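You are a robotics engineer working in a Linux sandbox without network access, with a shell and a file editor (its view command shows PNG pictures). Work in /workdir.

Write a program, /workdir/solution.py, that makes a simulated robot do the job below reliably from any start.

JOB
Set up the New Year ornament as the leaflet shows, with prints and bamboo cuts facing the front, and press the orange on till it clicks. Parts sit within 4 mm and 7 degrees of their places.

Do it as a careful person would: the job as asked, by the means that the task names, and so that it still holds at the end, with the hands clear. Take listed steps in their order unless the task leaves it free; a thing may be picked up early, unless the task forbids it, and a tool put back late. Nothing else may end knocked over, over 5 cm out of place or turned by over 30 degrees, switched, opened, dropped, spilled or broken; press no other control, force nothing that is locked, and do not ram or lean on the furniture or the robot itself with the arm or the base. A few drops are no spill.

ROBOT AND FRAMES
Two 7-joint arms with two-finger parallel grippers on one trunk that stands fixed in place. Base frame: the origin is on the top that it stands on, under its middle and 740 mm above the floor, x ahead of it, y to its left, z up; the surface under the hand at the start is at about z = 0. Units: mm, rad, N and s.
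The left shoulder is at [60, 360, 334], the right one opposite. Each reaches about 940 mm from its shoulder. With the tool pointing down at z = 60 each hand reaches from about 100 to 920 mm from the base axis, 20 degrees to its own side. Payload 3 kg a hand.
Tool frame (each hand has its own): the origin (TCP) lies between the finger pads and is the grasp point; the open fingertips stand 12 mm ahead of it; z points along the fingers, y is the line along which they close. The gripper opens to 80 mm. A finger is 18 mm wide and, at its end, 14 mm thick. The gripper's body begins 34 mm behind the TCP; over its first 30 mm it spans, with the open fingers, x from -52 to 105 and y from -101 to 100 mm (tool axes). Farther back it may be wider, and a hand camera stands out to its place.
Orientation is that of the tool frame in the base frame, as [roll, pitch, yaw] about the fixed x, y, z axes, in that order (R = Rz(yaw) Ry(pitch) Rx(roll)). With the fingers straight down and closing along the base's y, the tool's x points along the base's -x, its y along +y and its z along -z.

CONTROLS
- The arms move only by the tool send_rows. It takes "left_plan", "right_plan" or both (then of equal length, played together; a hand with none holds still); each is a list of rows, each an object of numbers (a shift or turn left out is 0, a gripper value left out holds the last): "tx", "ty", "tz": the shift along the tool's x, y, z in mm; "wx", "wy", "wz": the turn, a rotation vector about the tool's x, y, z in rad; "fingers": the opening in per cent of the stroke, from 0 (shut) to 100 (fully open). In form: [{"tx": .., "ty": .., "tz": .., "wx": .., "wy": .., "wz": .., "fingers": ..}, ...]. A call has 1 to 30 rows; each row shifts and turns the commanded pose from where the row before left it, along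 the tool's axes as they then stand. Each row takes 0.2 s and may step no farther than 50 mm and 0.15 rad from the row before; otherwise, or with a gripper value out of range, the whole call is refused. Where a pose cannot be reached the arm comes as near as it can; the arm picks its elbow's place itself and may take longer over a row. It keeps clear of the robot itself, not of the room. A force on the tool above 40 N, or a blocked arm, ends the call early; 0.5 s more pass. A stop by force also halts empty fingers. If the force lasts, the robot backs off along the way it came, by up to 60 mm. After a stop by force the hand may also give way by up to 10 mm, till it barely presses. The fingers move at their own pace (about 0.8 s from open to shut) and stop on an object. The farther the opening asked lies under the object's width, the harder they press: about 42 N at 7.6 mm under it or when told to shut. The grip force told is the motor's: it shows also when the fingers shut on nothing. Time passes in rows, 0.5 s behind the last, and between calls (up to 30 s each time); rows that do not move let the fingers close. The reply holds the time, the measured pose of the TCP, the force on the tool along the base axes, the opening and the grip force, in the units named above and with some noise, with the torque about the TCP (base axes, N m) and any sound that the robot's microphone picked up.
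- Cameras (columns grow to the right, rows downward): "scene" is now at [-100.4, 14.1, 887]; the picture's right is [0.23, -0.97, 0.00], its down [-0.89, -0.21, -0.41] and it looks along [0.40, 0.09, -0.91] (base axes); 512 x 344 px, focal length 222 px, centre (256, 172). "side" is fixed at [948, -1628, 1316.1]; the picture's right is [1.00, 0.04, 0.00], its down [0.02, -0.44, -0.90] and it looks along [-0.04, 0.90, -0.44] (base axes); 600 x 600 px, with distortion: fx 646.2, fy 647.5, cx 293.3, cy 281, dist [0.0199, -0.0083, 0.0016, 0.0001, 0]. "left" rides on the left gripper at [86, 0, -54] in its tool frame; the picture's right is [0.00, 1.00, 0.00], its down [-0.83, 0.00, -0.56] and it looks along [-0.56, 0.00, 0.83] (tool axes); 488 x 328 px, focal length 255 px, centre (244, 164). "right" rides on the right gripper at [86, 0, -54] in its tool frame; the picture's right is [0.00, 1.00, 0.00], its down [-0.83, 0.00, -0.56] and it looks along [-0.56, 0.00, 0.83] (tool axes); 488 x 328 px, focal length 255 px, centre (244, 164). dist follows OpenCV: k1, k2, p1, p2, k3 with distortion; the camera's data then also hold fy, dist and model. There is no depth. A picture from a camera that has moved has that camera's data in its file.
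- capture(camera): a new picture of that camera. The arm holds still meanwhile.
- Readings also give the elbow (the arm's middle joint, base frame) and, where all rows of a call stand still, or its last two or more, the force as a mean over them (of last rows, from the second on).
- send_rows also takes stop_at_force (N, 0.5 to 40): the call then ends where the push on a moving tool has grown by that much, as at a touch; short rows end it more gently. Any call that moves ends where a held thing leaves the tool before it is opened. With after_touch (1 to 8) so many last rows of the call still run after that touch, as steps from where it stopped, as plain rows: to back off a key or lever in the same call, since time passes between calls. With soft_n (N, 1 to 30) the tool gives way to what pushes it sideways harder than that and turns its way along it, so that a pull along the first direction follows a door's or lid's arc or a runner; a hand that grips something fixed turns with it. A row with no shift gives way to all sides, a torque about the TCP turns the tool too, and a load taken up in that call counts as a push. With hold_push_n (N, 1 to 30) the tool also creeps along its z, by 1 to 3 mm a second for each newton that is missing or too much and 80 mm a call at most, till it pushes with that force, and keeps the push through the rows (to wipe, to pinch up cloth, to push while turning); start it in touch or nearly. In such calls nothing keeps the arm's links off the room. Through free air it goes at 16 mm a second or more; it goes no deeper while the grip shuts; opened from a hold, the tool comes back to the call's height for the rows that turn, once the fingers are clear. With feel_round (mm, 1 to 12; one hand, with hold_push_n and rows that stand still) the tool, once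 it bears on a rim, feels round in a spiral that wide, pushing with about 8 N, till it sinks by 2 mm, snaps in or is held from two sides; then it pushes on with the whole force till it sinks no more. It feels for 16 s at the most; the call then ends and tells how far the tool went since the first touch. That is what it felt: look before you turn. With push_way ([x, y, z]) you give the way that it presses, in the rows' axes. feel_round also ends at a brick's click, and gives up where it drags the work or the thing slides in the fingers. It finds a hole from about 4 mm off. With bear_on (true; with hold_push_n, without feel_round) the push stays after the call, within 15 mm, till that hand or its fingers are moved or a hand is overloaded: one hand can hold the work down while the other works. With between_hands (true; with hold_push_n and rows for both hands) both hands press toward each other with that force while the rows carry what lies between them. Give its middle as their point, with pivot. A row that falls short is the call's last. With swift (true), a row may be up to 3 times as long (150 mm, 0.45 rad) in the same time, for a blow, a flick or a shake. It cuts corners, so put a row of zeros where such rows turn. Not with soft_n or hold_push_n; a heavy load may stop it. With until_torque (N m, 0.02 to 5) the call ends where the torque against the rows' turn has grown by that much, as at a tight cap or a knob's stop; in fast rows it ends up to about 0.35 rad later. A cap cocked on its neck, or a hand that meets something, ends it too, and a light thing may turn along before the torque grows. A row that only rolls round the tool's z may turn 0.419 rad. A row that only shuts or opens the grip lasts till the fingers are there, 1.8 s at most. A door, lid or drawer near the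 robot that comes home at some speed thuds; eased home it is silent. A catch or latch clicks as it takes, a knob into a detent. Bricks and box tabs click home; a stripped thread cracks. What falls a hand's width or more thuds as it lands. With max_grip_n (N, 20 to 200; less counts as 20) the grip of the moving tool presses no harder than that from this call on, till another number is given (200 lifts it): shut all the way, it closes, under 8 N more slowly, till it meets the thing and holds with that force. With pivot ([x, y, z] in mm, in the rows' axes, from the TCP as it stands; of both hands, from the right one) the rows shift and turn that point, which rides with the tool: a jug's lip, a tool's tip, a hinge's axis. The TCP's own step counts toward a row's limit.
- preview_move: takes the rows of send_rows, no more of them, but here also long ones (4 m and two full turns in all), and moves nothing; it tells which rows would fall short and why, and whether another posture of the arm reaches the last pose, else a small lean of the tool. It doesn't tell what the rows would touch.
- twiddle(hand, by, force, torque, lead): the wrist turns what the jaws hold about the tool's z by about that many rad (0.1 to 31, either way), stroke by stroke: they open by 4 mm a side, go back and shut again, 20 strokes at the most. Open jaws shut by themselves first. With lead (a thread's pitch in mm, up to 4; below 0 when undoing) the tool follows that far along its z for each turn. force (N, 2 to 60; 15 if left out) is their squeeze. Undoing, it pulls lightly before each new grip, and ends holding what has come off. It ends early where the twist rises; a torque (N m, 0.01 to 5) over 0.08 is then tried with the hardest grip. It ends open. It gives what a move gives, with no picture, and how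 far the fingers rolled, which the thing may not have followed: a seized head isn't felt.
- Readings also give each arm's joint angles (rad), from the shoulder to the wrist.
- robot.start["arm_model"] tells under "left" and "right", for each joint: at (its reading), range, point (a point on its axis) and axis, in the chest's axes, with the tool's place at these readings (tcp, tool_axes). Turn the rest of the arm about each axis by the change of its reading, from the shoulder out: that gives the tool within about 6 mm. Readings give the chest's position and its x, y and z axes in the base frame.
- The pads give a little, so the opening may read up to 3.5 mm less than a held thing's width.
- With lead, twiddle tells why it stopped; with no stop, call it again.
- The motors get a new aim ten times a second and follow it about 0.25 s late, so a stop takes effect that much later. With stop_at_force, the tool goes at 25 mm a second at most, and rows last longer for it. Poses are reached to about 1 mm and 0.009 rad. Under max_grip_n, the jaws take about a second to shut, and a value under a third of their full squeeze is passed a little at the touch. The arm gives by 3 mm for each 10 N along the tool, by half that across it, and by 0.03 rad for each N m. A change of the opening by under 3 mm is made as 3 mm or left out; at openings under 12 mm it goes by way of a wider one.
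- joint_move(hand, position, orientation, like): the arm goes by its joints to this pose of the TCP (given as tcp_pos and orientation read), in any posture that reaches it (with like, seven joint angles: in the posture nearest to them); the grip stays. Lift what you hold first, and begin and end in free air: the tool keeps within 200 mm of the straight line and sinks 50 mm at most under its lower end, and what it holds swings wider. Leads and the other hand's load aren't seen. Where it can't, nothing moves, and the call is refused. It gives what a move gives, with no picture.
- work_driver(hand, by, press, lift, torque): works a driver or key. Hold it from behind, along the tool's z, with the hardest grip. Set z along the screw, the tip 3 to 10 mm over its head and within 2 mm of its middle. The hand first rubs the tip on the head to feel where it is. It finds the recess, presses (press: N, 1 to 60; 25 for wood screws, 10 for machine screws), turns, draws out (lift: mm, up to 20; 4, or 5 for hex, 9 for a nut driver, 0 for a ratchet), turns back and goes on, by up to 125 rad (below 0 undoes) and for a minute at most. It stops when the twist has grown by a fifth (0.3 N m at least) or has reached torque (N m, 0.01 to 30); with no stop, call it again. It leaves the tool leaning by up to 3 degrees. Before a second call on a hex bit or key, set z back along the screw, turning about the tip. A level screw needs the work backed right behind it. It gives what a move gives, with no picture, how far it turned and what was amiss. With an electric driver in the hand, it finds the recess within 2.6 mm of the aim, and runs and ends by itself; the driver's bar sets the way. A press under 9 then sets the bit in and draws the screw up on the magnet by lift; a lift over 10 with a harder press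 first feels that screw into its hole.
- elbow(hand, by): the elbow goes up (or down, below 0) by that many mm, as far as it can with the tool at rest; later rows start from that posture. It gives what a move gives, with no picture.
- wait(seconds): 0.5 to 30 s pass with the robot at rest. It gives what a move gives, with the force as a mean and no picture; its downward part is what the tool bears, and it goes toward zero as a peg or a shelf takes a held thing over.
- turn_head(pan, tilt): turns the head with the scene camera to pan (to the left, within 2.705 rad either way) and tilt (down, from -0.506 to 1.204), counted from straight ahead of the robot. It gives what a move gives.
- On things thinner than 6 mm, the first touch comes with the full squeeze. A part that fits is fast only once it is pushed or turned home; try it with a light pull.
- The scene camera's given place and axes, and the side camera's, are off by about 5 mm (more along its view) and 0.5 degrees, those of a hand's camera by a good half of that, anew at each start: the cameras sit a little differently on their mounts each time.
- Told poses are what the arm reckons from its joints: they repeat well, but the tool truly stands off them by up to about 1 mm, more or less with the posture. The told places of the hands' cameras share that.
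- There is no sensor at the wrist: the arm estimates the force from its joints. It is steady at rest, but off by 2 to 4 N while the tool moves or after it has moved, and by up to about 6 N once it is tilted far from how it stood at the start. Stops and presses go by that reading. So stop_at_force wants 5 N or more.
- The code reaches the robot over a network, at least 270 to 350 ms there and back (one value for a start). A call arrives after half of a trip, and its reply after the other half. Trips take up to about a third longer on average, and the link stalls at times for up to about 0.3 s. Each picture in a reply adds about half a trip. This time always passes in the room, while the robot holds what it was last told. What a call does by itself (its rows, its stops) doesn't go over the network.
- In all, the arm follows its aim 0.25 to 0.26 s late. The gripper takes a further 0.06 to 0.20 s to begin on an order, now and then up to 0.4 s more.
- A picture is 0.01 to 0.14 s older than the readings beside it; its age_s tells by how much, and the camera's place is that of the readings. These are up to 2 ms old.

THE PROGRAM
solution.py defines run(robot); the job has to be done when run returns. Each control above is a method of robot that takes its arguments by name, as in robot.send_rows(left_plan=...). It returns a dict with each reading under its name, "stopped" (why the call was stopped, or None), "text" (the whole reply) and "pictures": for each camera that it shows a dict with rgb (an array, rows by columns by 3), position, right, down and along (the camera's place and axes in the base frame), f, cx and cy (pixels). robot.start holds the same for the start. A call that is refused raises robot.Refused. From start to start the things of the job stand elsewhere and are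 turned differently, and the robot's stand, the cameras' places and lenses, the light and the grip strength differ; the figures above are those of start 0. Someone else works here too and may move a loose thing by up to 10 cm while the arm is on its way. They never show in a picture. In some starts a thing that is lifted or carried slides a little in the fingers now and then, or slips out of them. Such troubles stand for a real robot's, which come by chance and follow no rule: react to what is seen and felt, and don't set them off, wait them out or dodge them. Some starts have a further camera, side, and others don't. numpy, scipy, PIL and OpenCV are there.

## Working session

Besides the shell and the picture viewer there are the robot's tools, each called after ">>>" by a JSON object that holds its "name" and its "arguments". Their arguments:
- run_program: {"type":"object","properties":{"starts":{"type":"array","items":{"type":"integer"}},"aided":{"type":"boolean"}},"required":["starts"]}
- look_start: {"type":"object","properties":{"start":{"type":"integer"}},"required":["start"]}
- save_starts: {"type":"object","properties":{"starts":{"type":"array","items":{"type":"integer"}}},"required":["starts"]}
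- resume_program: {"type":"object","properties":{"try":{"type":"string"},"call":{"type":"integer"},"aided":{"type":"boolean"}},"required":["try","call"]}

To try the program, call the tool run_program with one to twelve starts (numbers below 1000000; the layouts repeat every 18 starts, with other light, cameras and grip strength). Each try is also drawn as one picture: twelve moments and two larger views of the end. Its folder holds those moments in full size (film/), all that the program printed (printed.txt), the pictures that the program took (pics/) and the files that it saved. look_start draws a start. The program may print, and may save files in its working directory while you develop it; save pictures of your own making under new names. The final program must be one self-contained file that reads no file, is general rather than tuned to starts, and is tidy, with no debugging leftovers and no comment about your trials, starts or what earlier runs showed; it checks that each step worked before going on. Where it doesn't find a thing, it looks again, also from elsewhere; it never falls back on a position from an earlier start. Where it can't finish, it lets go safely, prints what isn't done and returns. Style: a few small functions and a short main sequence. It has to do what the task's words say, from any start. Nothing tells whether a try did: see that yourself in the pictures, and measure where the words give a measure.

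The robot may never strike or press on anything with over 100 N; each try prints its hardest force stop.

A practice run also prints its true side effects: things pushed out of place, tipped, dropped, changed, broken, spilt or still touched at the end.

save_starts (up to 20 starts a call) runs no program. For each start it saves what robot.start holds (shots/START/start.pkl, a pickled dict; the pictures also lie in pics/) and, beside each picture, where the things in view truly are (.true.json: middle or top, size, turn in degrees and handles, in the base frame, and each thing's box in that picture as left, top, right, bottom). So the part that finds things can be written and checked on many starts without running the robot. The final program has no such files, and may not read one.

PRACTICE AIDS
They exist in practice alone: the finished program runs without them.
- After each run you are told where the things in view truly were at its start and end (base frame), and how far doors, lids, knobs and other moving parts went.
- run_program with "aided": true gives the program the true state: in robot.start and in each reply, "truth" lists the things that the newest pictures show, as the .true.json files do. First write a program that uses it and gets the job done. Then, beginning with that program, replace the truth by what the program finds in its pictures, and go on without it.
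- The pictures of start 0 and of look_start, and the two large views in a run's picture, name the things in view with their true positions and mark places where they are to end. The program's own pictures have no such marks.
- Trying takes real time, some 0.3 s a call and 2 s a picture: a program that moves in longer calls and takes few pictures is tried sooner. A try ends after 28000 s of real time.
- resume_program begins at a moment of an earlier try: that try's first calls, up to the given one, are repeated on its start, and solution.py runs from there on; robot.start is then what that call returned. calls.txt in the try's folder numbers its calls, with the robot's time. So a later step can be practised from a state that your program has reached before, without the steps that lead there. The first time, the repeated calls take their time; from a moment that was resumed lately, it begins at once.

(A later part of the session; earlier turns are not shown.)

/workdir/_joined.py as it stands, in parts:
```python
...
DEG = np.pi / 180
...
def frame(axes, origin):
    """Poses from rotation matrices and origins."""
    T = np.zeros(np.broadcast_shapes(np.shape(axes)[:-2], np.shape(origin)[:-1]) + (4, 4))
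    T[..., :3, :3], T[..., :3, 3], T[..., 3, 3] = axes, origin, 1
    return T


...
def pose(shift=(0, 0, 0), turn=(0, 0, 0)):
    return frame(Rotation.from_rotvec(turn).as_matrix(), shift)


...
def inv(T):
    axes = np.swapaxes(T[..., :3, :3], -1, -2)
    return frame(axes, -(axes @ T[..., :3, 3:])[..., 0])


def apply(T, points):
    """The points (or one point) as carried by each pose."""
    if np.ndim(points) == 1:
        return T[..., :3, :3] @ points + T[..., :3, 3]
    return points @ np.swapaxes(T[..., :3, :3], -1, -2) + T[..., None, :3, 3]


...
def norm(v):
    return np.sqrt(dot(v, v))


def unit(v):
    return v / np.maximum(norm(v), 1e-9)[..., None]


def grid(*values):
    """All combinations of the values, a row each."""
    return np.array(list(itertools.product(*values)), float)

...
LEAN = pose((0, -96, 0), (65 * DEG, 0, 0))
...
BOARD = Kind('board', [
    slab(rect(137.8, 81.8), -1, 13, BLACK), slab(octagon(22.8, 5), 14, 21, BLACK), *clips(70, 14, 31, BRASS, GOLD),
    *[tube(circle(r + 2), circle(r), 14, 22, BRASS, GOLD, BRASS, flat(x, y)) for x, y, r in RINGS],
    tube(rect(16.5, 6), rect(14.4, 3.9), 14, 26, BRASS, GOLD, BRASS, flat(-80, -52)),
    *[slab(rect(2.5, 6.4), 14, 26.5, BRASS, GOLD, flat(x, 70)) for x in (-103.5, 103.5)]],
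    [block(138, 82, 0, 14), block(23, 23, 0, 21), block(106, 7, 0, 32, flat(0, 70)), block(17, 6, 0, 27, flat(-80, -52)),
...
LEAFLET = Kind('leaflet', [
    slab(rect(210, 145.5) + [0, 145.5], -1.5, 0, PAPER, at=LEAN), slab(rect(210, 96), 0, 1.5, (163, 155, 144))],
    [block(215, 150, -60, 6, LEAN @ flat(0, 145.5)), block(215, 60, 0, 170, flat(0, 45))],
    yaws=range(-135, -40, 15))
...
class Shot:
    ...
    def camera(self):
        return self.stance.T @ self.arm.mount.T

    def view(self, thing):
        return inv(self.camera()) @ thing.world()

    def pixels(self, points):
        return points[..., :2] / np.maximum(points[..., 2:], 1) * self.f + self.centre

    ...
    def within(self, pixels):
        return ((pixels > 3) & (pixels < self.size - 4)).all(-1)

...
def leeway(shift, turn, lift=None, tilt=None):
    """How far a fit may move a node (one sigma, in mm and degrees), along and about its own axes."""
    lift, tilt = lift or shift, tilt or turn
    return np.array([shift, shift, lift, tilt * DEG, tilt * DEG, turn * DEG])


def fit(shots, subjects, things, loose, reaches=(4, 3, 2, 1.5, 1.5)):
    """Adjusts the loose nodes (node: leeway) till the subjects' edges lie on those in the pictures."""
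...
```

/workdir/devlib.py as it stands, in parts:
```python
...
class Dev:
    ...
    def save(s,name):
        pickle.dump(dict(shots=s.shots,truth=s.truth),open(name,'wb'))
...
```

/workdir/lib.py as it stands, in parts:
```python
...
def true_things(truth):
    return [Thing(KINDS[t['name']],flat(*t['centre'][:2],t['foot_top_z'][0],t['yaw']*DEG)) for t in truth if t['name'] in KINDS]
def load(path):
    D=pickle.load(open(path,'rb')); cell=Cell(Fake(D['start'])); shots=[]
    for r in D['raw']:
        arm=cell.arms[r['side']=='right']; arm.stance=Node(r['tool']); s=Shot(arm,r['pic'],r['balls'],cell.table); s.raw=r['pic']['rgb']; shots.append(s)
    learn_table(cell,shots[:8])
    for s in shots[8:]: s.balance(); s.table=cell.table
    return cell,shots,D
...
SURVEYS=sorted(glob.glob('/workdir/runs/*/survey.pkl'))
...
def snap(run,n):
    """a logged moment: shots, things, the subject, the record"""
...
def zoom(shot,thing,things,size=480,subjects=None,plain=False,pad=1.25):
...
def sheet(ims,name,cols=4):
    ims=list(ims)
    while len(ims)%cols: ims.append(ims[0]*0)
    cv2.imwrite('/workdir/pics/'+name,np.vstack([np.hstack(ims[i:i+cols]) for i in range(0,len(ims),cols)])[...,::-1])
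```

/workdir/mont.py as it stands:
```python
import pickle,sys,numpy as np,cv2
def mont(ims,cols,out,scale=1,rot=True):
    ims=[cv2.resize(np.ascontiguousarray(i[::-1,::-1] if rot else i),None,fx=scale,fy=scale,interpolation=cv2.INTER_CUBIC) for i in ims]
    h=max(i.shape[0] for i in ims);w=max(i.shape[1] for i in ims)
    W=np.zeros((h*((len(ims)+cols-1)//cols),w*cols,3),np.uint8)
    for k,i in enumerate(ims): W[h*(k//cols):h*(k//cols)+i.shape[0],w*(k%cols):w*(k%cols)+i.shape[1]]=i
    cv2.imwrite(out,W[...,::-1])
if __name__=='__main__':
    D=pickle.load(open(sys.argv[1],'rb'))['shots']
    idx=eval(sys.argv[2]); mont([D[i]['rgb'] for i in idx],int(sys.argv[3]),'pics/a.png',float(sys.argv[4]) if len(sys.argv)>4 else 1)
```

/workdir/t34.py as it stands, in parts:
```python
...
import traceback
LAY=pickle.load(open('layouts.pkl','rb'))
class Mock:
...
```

View /workdir/runs/021_start13/film.png

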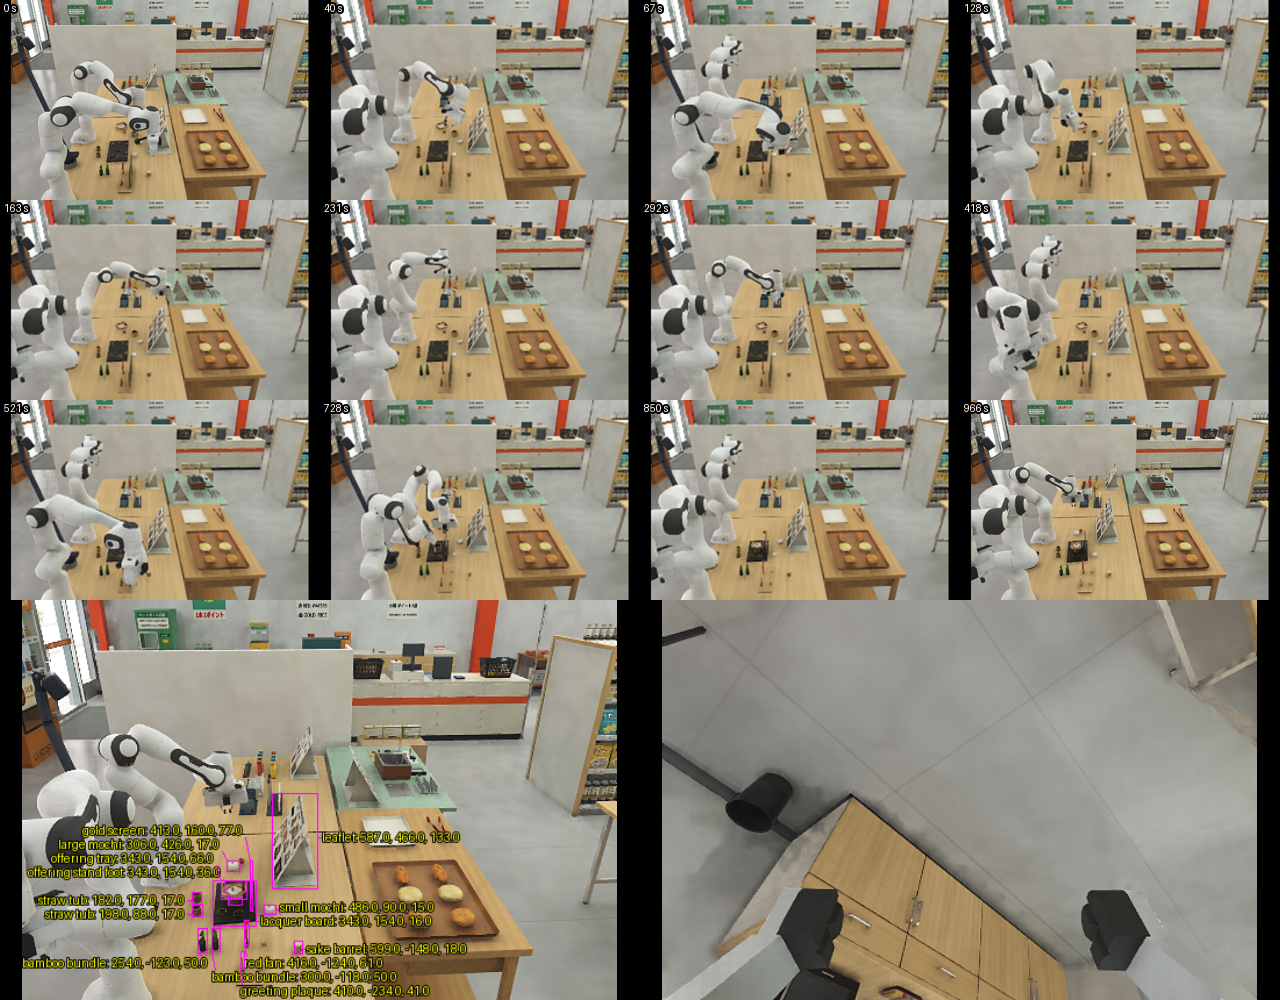

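```bash
cd /workdir && cat > t35.py <<'EOF'
from lib import *
def rectify(shot,T,xs,ys):
    P=np.stack(np.broadcast_arrays(xs[None],ys[:,None],0),-1); u=shot.pixels(apply(inv(shot.camera())@T,P.reshape(-1,3))).reshape(len(ys),len(xs),2)
    return cv2.remap(np.clip(shot.image,0,255).astype(np.uint8),np.float32(u),None,cv2.INTER_CUBIC)
if __name__=='__main__':
    best=[]
    for path in SURVEYS:
        cell,shots,D=load(path); things=true_things(D['truth']); L=[t for t in things if t.kind is LEAFLET][0]; b=[t for t in things if t.kind is BOARD][0]
        fit(shots[D['n']:],[b],things,{b:leeway(1,1,.1,.01),**{a.mount:leeway(4,.6) for a in cell.arms}},(8,6,4,3,2,1.5))
        for s in shots:
            u=s.pixels(apply(s.view(L)@LEAN,grid(range(-200,201,50),range(0,291,50),[0]))); w=s.within(u).mean()
            eye=(inv(s.view(L)@LEAN))[:3,3]-[0,145,0]
            best.append((w*unit(eye)[2],path,rectify(s,L.T@LEAN,np.arange(-240,240,.8),np.arange(320,-20,-.8))))
    best.sort(key=lambda b:-b[0]); print([(round(b[0],2),b[1][5:16]) for b in best[:4]])
    sheet([b[2] for b in best[:4]],'leaf.png',2)
EOF
export OMP_NUM_THREADS=1 OPENBLAS_NUM_THREADS=1; python t35.py; grep -h "plaque" runs/021_start{1,4,6,9,10,15,16,17}/log.txt | grep -v "survey\|TROUBLE" | cut -c1-150 | head -50
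```

```text
[(np.float64(0.64), 'dir/runs/01'), (np.float64(0.62), 'dir/runs/01'), (np.float64(0.62), 'dir/runs/01'), (np.float64(0.6), 'dir/runs/01')]
132 c747 t1706 plaque take merit 0.07 r0.29/139 miss  err [0.6 0.5 0.3] yaw -0 tilt 0/0 
        find plaque 0.00 False 
        find plaque 0.39 [[  -0.    -0.     1. ]
        find plaque 0.38 [[  -0.     0.     1. ]
        find plaque 0.48 [[  -0.     0.     1. ]
        find plaque 0.25 [[  0.    0.    1. ]
        find plaque 0.46 [[  0.   -0.    1. ]
        find plaque 0.92 [[ -0.   -0.    1. ]
134 c1005 t2252 plaque found again merit -0.50 r0.15/85 r0.13/104 miss  err [-109.2  501.1    6. ] yaw -99 tilt 0/0 
127 c757 t1710 plaque take merit 0.61 r0.93/122 miss  err [0.4 0.1 0.1] yaw 0 tilt 0/0 
128 c760 t1713 plaque take merit 0.52 r0.94/134 miss  err [0.3 0.1 0.2] yaw 1 tilt 0/0 
129 c763 t1716 plaque take merit 0.56 r0.95/130 miss  err [0.3 0.2 0.2] yaw 1 tilt 0/0 
130 c764 t1718 plaque gripped right 25.9 of 26.0 pitch -20 cost 9  miss   
131 c772 t1736 plaque watch merit 0.66 r0.70/115 miss [  1.  105.5   0.1   0. ] err [ 0.6 -0.  -0.5] yaw 0 tilt 0/0 slip [0. 0. 0. 0. 0. 0.]
132 c778 t1752 plaque watch merit 1.03 r0.95/178 l0.57/67 miss [ 0.4 31.9  0.4  0. ] err [ 0.2 -0.1 -0.1] yaw -0 tilt 0/0 slip [-0.1  0.1  0.   0.  -0
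133 c782 t1760 plaque watch merit 1.10 r0.90/185 l0.83/63 miss [ 0.5 16.   0.4  0. ] err [ 0. -0. -0.] yaw -0 tilt 0/0 slip [-0.1  0.1  0.   0.1 -0.3 
134 c784 t1767 plaque inserted False [ 0.4 -1.   3.2]  miss   
135 c787 t1772 plaque watch merit 0.94 r0.91/144 l0.76/38 miss [ 0.1 -0.   0.4  0. ] err [ 0.4  0.  -0.1] yaw -0 tilt 0/0 slip [-0.1  0.2  0.1  0.1 -0
136 c793 t1782 plaque verify merit 1.09 r0.93/152 l0.91/66 miss [ 1.2 -0.2  1.   1.7] err [-0.  -0.2 -0.3] yaw -2 tilt 1/0 
126 c848 t1723 plaque take merit 0.62 r0.84/129 miss  err [ 0.1 -0.9  0.2] yaw -0 tilt 0/0 
127 c851 t1726 plaque take merit 0.35 r0.64/142 miss  err [-0.  -0.8 -0.3] yaw -1 tilt 0/0 
128 c733 t1667 plaque take merit 0.58 r0.92/126 miss  err [ 0.  -0.9 -0. ] yaw -0 tilt 0/0 
129 c736 t1670 plaque take merit 0.56 r0.94/139 miss  err [-0.  -0.8 -0. ] yaw -0 tilt 0/0 
130 c739 t1673 plaque take merit 0.44 r0.94/133 miss  err [-0.2 -0.8  0.1] yaw -0 tilt 0/0 
131 c740 t1675 plaque gripped right 25.8 of 26.0 pitch -20 cost 8  miss   
132 c748 t1690 plaque watch merit 0.77 r0.51/71 miss [  0.9 106.3   1.    0.3] err [ 0.8 -0.8  0.3] yaw -0 tilt 1/0 slip [0. 0. 0. 0. 0. 0.]
133 c755 t1705 plaque watch merit 0.93 r0.91/103 l0.69/52 miss [ 0.2 32.3  0.1  0.1] err [ 1.4 -1.   0.3] yaw 1 tilt 0/1 slip [ 0.1  0.  -0.   0.   0.
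134 c759 t1713 plaque watch merit 1.01 r0.95/112 l0.71/52 miss [ 0.6 16.4  0.1  0.1] err [ 1.  -0.1  0.4] yaw 1 tilt 0/1 slip [ 0.1  0.  -0.1  0.  -0.
135 c761 t1719 plaque inserted False [-0.2 -0.1 -0.3]  miss   
136 c764 t1723 plaque watch merit 0.90 r0.95/66 l0.58/31 miss [0.3 0.6 0.1 0.1] err [ 0.5 -0.6  0.6] yaw 1 tilt 0/1 slip [ 0.1  0.  -0.1  0.1 -0.   0.
137 c770 t1733 plaque verify merit 1.22 r0.98/163 l0.78/55 miss [1.2 0.1 1.  0.4] err [ 0.7 -0.7  0.1] yaw 1 tilt 1/0 
129 c729 t1569 plaque take merit 0.45 l0.45/101 miss  err [-0.2  0.2 -0.2] yaw -0 tilt 0/0 
130 c732 t1572 plaque take merit 0.38 l0.45/117 miss  err [-0.4  0.2 -0.5] yaw -0 tilt 0/0 
131 c735 t1575 plaque take merit 0.62 l0.71/157 miss  err [-0.6  0.1 -0.8] yaw -0 tilt 0/0 
132 c736 t1577 plaque gripped left 26.0 of 26.0 pitch 20 cost 9  miss   
133 c745 t1600 plaque watch merit 0.81 l0.97/136 miss [  0.6 106.1   0.2   0. ] err [ 0.1 -0.3 -0.9] yaw -0 tilt 0/0 slip [ 0.  0. -0.  0.  0.  0.]
134 c752 t1616 plaque watch merit 0.72 l0.92/136 r0.71/41 miss [ 0.2 32.2  0.2  0. ] err [-0.6 -0.  -0.8] yaw -0 tilt 0/0 slip [ 0.  -0.   0.  -0.   0
135 c756 t1623 plaque watch merit 0.73 l0.96/136 r0.72/40 miss [ 0.2 15.9  0.3  0. ] err [-0.7  0.1 -1.1] yaw -0 tilt 0/0 slip [-0.1 -0.   0.   0.  -0
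136 c758 t1630 plaque inserted False [0.9 0.9 1.9]  miss   
137 c761 t1634 plaque watch merit 0.30 l0.70/96 r0.50/20 miss [0.4 0.8 0.2 0. ] err [ 0.1 -0.2 -1.2] yaw -0 tilt 0/0 slip [-0.1  0.   0.  -0.   0.   0
138 c767 t1642 plaque verify merit 1.06 l0.94/109 r0.61/56 miss [0.7 0.1 0.6 0.6] err [-0.8  0.2  0.1] yaw -1 tilt 1/0 
129 c784 t1675 plaque take merit 0.46 r0.54/106 miss  err [-0.3  0.1 -0. ] yaw 0 tilt 0/0 
130 c787 t1678 plaque take merit 0.51 r0.64/126 miss  err [-0.4  0.1 -0.1] yaw -0 tilt 0/0 
131 c790 t1681 plaque take merit 0.62 r0.80/167 miss  err [-0.6  0.1 -0.4] yaw -0 tilt 0/0 
132 c791 t1683 plaque gripped right 26.0 of 26.0 pitch 20 cost 9  miss   
    REFUSED right from [0.44, 0.1, 0.09, 2.39, 2.62, -0.39, 1.0] to [1.1, 0.19, -0.45, 2.17, 1.83, -0.16, 0.09] other [-1.5, -0.4, -0.0, 1.9, 0.0, 1.5
    REFUSED right from [0.67, 0.14, -0.07, 2.29, 2.16, -0.28, 0.61] to [1.1, 0.19, -0.45, 2.17, 1.83, -0.16, 0.09] other [-1.49, -0.4, -0.0, 1.9, 0.0,
    REFUSED right from [1.11, 0.19, -0.46, 2.17, 1.82, -0.16, 0.11] to [1.46, 0.3, -0.51, 2.12, 0.81, 0.23, -0.79] other [-1.49, -0.4, -0.0, 1.9, 0.0,
    REFUSED right from [1.11, 0.19, -0.46, 2.17, 1.82, -0.16, 0.11] to [1.28, 0.24, -0.48, 2.15, 1.31, 0.03, -0.34] other [-1.49, -0.4, -0.0, 1.9, 0.0
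133 c806 t1705 plaque watch merit 0.99 r0.97/143 miss [  1.4 104.5   0.5   0. ] err [-1.5  0.  -2.5] yaw -0 tilt 1/0 slip [ 0.  0. -0.  0.  0.  0.]
```

View /workdir/pics/leaf.png

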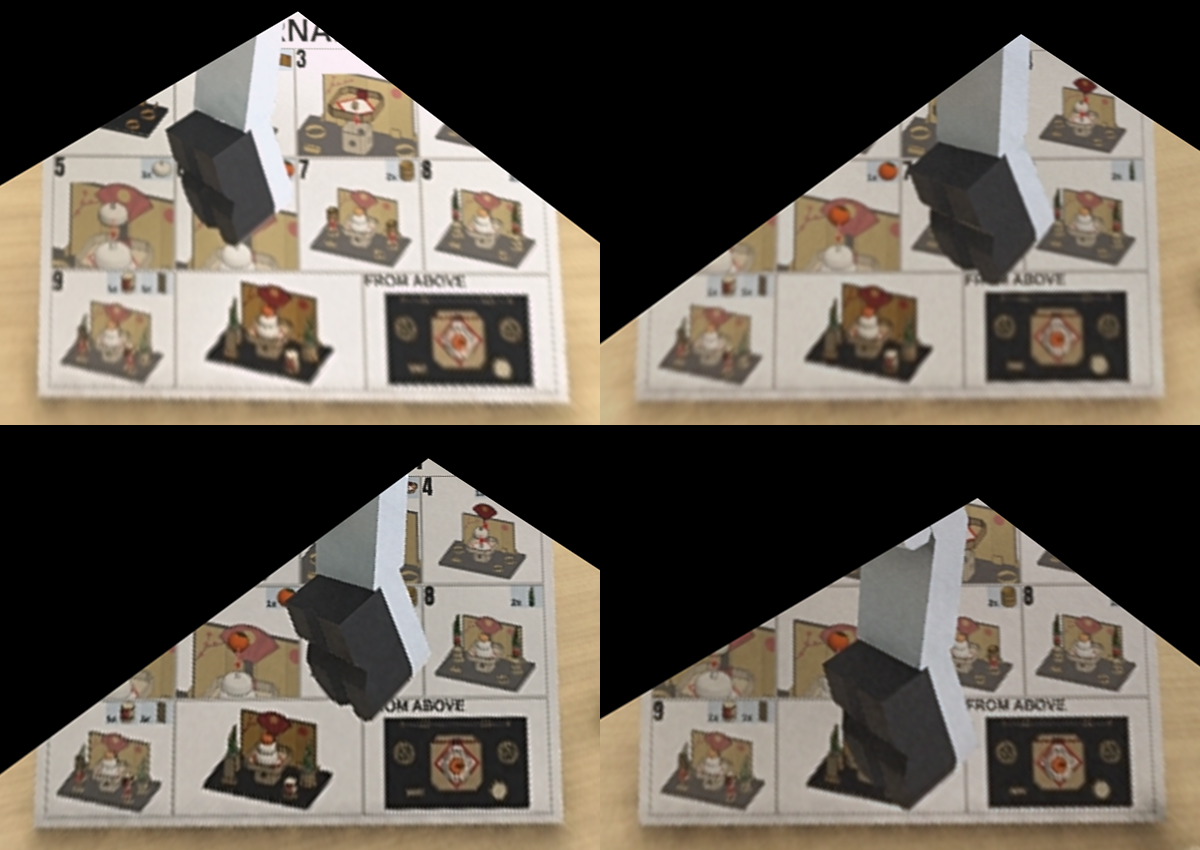

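```bash
cd /workdir && ls runs/021_start4/pics | head -5; ls runs/021_start4/pics | wc -l; cat runs/021_start4/pics/$(ls runs/021_start4/pics | grep json | head -1) | head -c 600; cat refine.py | head -50; cat show2.py
```

```text
000_left.json
000_left.png
000_right.json
000_right.png
000_scene.json
382
{"position": [541.6, 49.4, 300.6], "right": [0.0005, 1.0, -0.0019], "down": [0.8272, 0.0006, 0.5619], "along": [0.5619, -0.0019, -0.8272], "f": 255.2, "cx": 244.0, "cy": 164.0, "age_s": 0.025}"""bundle adjustment of a part's dimensions over logged snapshots"""
from lib import *
TN={k.name:n for n,k in KINDS.items()}
class Light(Shape):
    def scatter(s,*a): pass
def outline2(s,thing,things):
    view,shape=s.view(thing),thing.shape
    ends=apply(view,shape.ends.reshape(-1,3)).reshape(-1,2,3)
    facing=dot(shape.sides@view[:3,:3].T,ends.mean(1)[:,None])<0
    edges=np.flatnonzero(facing.any(1)&shape.marked|(facing[:,0]!=facing[:,1]))
    lengths=norm(ends[edges,1]-ends[edges,0])/np.maximum(ends[edges,:,2].mean(1),80)*s.f
    run,step=np.r_[0,np.cumsum(lengths)],max(2,lengths.sum()/1200)
    marks=np.arange(step/2,run[-1],step); k=np.searchsorted(run,marks)-1
    e,fr=edges[k],((marks-run[k])/lengths[k])[:,None]
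    points=shape.ends[e,0]*(1-fr)+shape.ends[e,1]*fr; way=unit(shape.ends[e,1]-shape.ends[e,0])
    sn,px,nr=s.project(thing,points,way); keep=s.within(px)&(sn[:,2]>25)
    e,fr,points,way,sn,px,nr=(a[keep] for a in (e,fr,points,way,sn,px,nr))
    depth,colour=s.trace(s.rays(np.vstack([px+k*nr for k in (0,-.7,.7)])),things)
    keep,(_,b,a)=np.split(depth,3)[0]>sn[:,2]-.6,np.split(s.exposed(colour),3)
    return e[keep],fr[keep],points[keep],way[keep],(a-b)[keep]
def groups(name,pattern='0[2-9]*',held=True,limit=40):
    out=[]
    for run in sorted(glob.glob('/workdir/runs/'+pattern)):
        if not os.path.exists(run+'/log.txt'): continue
        last=None
        for line in open(run+'/log.txt'):
            w=line.split()
            if ' merit ' not in line or not ' '.join(w[3:]).startswith(name+' '): continue
            n=int(w[0]); shots,things,t,D=snap(os.path.basename(run),n); load=any(s.rec['load'] for s in shots)
            u=min([u for u in D['truth'] if u['name']==TN[name]],key=lambda u:norm(u['centre']-apply(t.T,t.shape.middle)))
            if norm(u['centre']-apply(t.T,t.shape.middle))>6 or u['tilt']>0 or (load and not held): continue
            if last and not load and last['u']==u and not last['load']: last['shots']+=shots; continue
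            t.T=flat(*u['centre'][:2],u['centre'][2]-u['size'][2]/2 if load else u['foot_top_z'][0],u['yaw']*DEG if t.kind.period else yaw_of(t.T))
            if t.kind.period==90: t.T=t.T
            last=dict(shots=shots,things=things,t=t,u=u,load=load,tag='%s %d'%(os.path.basename(run),n),T0=t.T.copy()); out.append(last)
    still=[g for g in out if not g['load']]; rest=[g for g in out if g['load']]
    return still[:limit]+rest[::max(1,len(rest)//12)]
def refine(G,builder,theta,sigma=1.,reaches=(3,2,1.5,1.2,1.2),quiet=False):
    names=list(theta); th0=np.array([theta[n] for n in names],float); th=th0.copy(); P=len(th)
    sig=np.array([sigma.get(n,1) if isinstance(sigma,dict) else sigma for n in names])
    mk=lambda v:Light(*builder(**dict(zip(names,v))))
    for reach in reaches:
        shape=mk(th); D=np.array([(mk(th+.01*e).ends-shape.ends)/.01 for e in np.eye(P)])
        H=np.diag(sig**-2.); b=(th0-th)/sig**2; keep=[]; res=[]
        for g in G:
            t=g['t']; t.shape=shape; n=6+6*len(g['shots']); Js,os_,ws=[],[],[]
            for i,s in enumerate(g['shots']):
                if not hasattr(s,'T0'): s.T0=s.stance.T.copy()
                e,fr,points,way,steps=outline2(s,t,g['things'])
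                if not len(e): continue
"""show2.py size run n n ...: plain and overlaid zooms of logged moments (n may end in l or r)"""
from lib import *
ims=[]; size=int(sys.argv[1])
for a in sys.argv[2:]:
    if '_' in a: run=a; continue
    shots,things,t,D=snap(run,int(a.rstrip('lr')))
    for s in shots:
        if a[-1] in 'lr' and s.arm.side[0]!=a[-1]: continue
        for plain in (True,False):
            im=zoom(s,t,things,size,subjects=[t],plain=plain,pad=1.05); cv2.putText(im,'%s %s %s'%(a,s.arm.side,D['what']),(5,20),0,.6,(255,255,0),2); ims.append(im)
sheet(ims,'show.png',cols=1920//size)
```

```bash
cd /workdir && cat > t36.py <<'EOF'
from lib import *
import json
LAY=pickle.load(open('layouts.pkl','rb'))
xs,ys=np.arange(-225,225,.45),np.arange(305,-15,-.45); P=np.stack(np.broadcast_arrays(xs[None],ys[:,None],0),-1).reshape(-1,3)
out=[]
for n in (4,9,10,15,16,17,8,1,6):
    L=[t for t in true_things(LAY[n]) if t.kind is LEAFLET][0]; T=L.T@LEAN
    for f in sorted(glob.glob(f'runs/021_start{n}/pics/*.json'))[:70]:
        if 'scene' in f or 'side' in f: continue
        c=json.load(open(f)); C=frame(np.transpose([c[k] for k in('right','down','along')]),c['position'])
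        pr=lambda p:(lambda q:q[:,:2]/np.maximum(q[:,2:],1)*c['f']+[c['cx']-.5,c['cy']-.5])(apply(inv(C)@T,p))
        u=pr(grid(range(-200,201,50),range(0,291,48),[0])); w=((u>0)&(u<[488,235])).all(1).mean(); eye=(inv(T)@C)[:3,3]-[0,145,0]
        if w>.8 and unit(eye)[2]>.7:
            im=cv2.remap(cv2.imread(f[:-4]+'png')[...,::-1],np.float32(pr(P).reshape(len(ys),len(xs),2)),None,cv2.INTER_CUBIC); out.append((w*unit(eye)[2]/norm(eye),f,im))
out.sort(key=lambda o:-o[0]); print(len(out),[o[1] for o in out[:3]])
im=out[0][2].copy()
for x in range(-200,201,20): cv2.line(im,(int((x+225)/.45),0),(int((x+225)/.45),8),(0,0,255)); cv2.putText(im,str(x),(int((x+225)/.45)-12,20),0,.35,(0,0,255))
for y in range(0,301,20): cv2.line(im,(0,int((305-y)/.45)),(8,int((305-y)/.45)),(0,0,255)); cv2.putText(im,str(y),(8,int((305-y)/.45)+4),0,.35,(0,0,255))
sheet([im],'leaf.png',1); np.save('leaf.npy',out[0][2])
EOF
export OMP_NUM_THREADS=1 OPENBLAS_NUM_THREADS=1; python t36.py; python - <<'EOF'
from lib import *
ims=[]
for run,n in (('021_start1',132),('021_start4',128),('021_start4',133),('021_start4',136),('021_start6',127),('021_start9',134),('021_start9',137),('021_start10',130),('021_start10',135),('021_start10',138)):
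    shots,things,t,D=snap(run,n)
    for s in shots: ims.append(zoom(s,t,things,300,plain=True,pad=1.1))
sheet(ims,'show.png',6)
EOF
```

```text
13 ['runs/021_start10/pics/000_left.json', 'runs/021_start15/pics/033_left.json', 'runs/021_start4/pics/033_left.json']
```

View /workdir/pics/leaf.png

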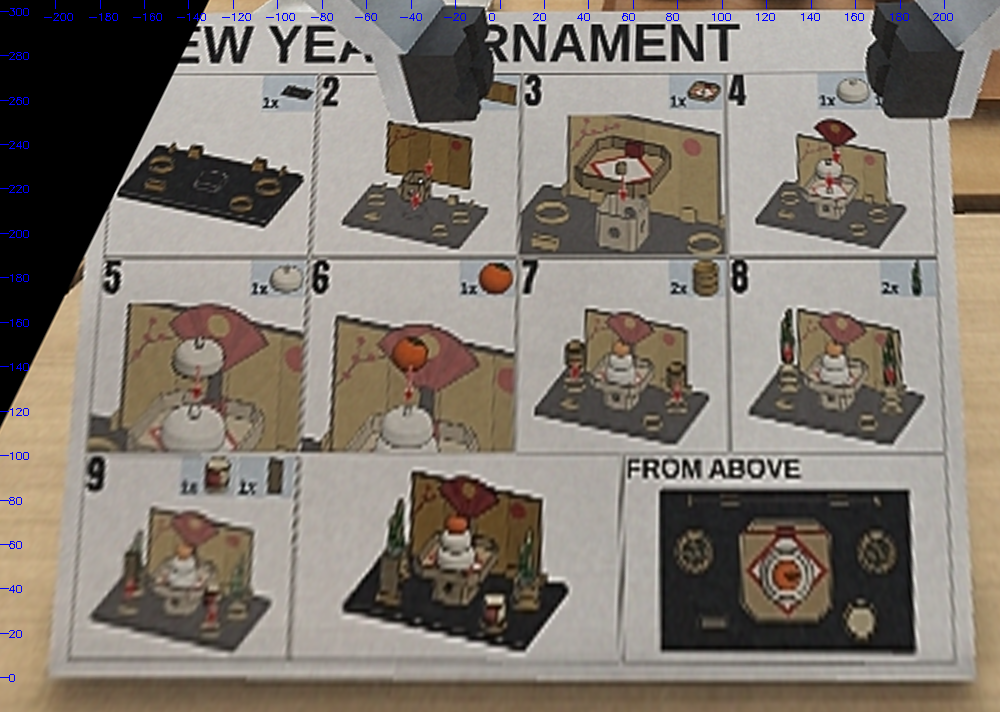

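View /workdir/pics/show.png

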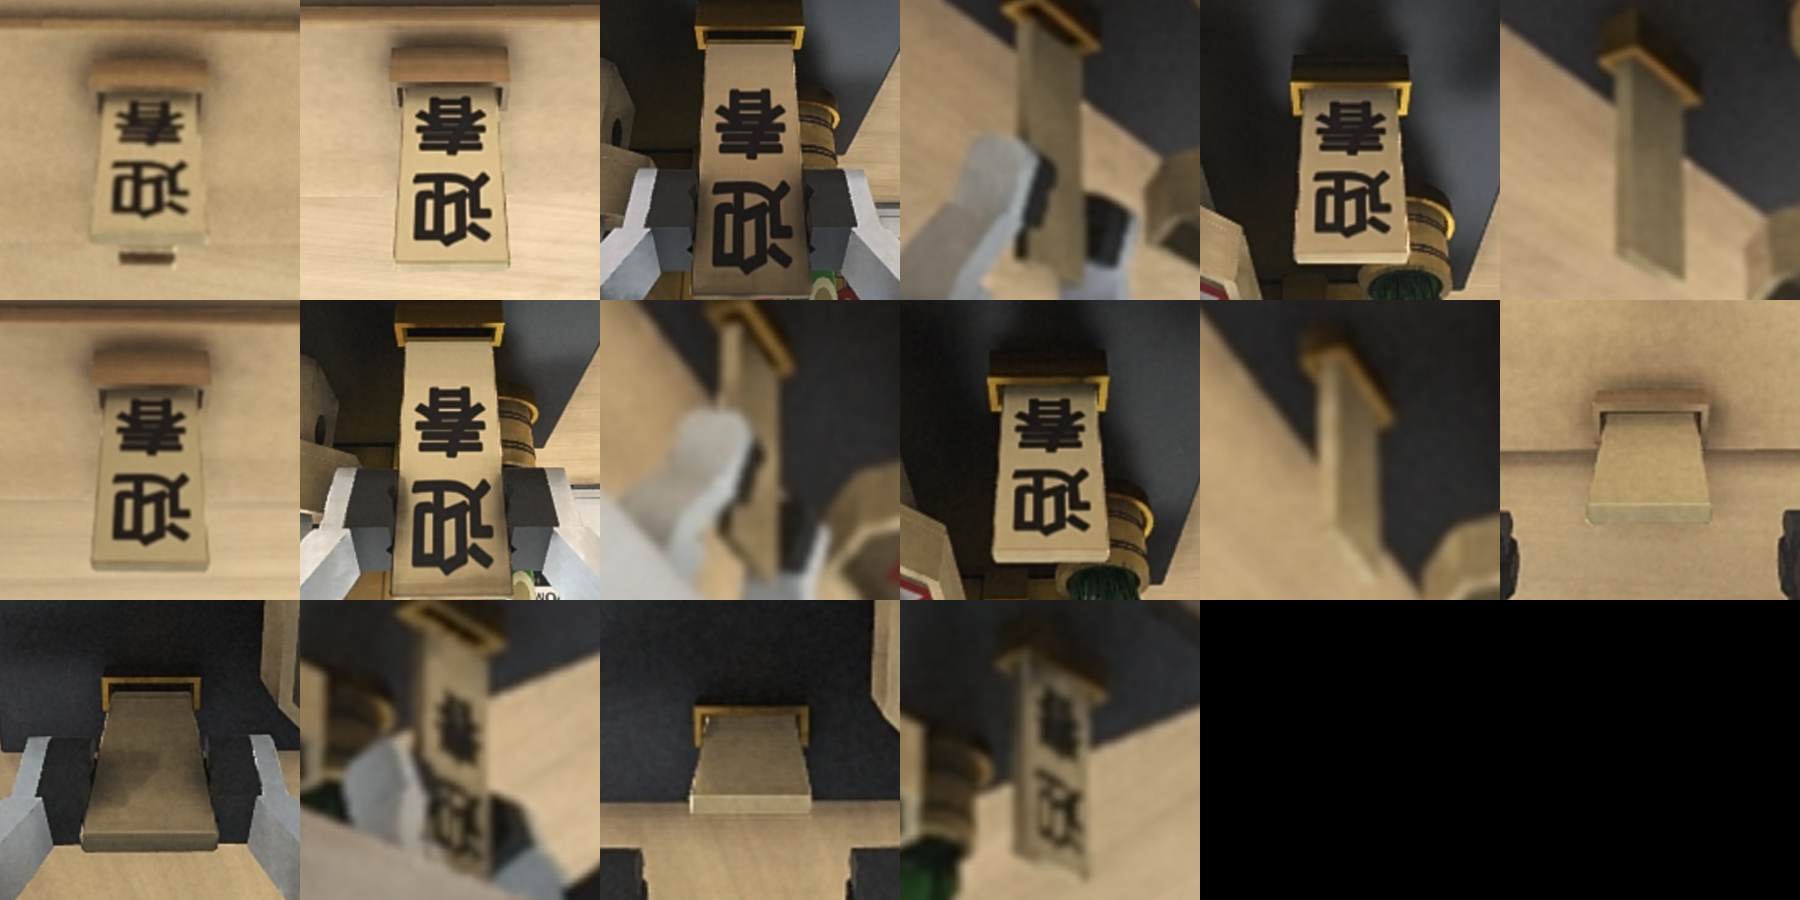

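```bash
cd /workdir && cat > t37.py <<'EOF'
from lib import *
import json
from scipy.optimize import minimize
LAY=pickle.load(open('layouts.pkl','rb'))
print({tuple(t['size']) for n in LAY for t in LAY[n] if t['name']=='leaflet'},[t for t in LAY[4] if t['name']=='leaflet'])
xs,ys=np.arange(-225,225,1.5),np.arange(330,-15,-1.5); P=np.stack(np.broadcast_arrays(xs[None],ys[:,None],0),-1).reshape(-1,3)
V=[]
for n in (4,9,10,15,16,17,8,1,6):
    L=[t for t in true_things(LAY[n]) if t.kind is LEAFLET][0]; T=L.T@LEAN
    for f in sorted(glob.glob(f'runs/021_start{n}/pics/*.json')):
        if 'scene' in f or 'side' in f: continue
        c=json.load(open(f)); C=frame(np.transpose([c[k] for k in('right','down','along')]),c['position'])
        pr=lambda p:(lambda q:q[:,:2]/np.maximum(q[:,2:],1)*c['f']+[c['cx']-.5,c['cy']-.5])(apply(inv(C)@T,p))
        u=pr(grid(range(-200,201,50),range(0,291,48),[0])); w=((u>0)&(u<[488,225])).all(1).mean(); eye=(inv(T)@C)[:3,3]-[0,145,0]
        if w>.75 and unit(eye)[2]>.55: V.append((inv(C)@L.T,c,cv2.imread(f[:-4]+'png')[...,::-1].astype(np.float32),f))
print(len(V))
def warp(v,y0,lean,P=P,shape=(len(ys),len(xs))):
    q=apply(v[0]@pose((0,y0,0),(lean*DEG,0,0)),P); u=q[:,:2]/np.maximum(q[:,2:],1)*v[1]['f']+[v[1]['cx']-.5,v[1]['cy']-.5]
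    im=cv2.remap(v[2],np.float32(u.reshape(*shape,2)),None,cv2.INTER_LINEAR); im[~((u>0)&(u<[487,225])).all(1).reshape(shape)]=np.nan; return im
def cost(p):
    A=np.array([warp(v,*p).mean(2)[40:-12,20:-20] for v in V]); A/=np.nanmedian(A,(1,2))[:,None,None]; return np.nanmean(abs(A-np.nanmedian(A,0)))
import warnings; warnings.simplefilter('ignore')
r=minimize(cost,[-96,63],method='Nelder-Mead',options=dict(initial_simplex=[[-96,63],[-92,63],[-96,60]],xatol=.2,fatol=1e-3)); print(r.x,r.fun,cost([-96,65]))
xs,ys=np.arange(-225,225,.5),np.arange(320,-15,-.5); P=np.stack(np.broadcast_arrays(xs[None],ys[:,None],0),-1).reshape(-1,3)
A=np.array([warp(v,*r.x,P,(len(ys),len(xs))) for v in V]); A*=170/np.nanpercentile(A,70,axis=(1,2))[:,None,None]
im=np.uint8(np.nan_to_num(np.nanmedian(A,0)).clip(0,255)); np.save('leaf.npy',im)
for x in range(-200,201,20): cv2.line(im,(int((x+225)/.5),0),(int((x+225)/.5),8),(0,0,255)); cv2.putText(im,str(x),(int((x+225)/.5)-12,20),0,.35,(0,0,255))
for y in range(0,301,20): cv2.line(im,(0,int((320-y)/.5)),(8,int((320-y)/.5)),(0,0,255)); cv2.putText(im,str(y),(8,int((320-y)/.5)+4),0,.35,(0,0,255))
sheet([im],'leaf.png',1)
EOF
export OMP_NUM_THREADS=1 OPENBLAS_NUM_THREADS=1; python t37.py
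```

```text
{(420.0, 193.0, 265.0)} [{'name': 'leaflet', 'centre': [672.0, 174.0, 133.0], 'size': [420.0, 193.0, 265.0], 'yaw': -87.0, 'tilt': 0, 'foot_top_z': [0.0, 265.0], 'box': [110, 22, 488, 328]}]
9
[-96.65  64.58] 0.0973261222243309 0.09742043
```

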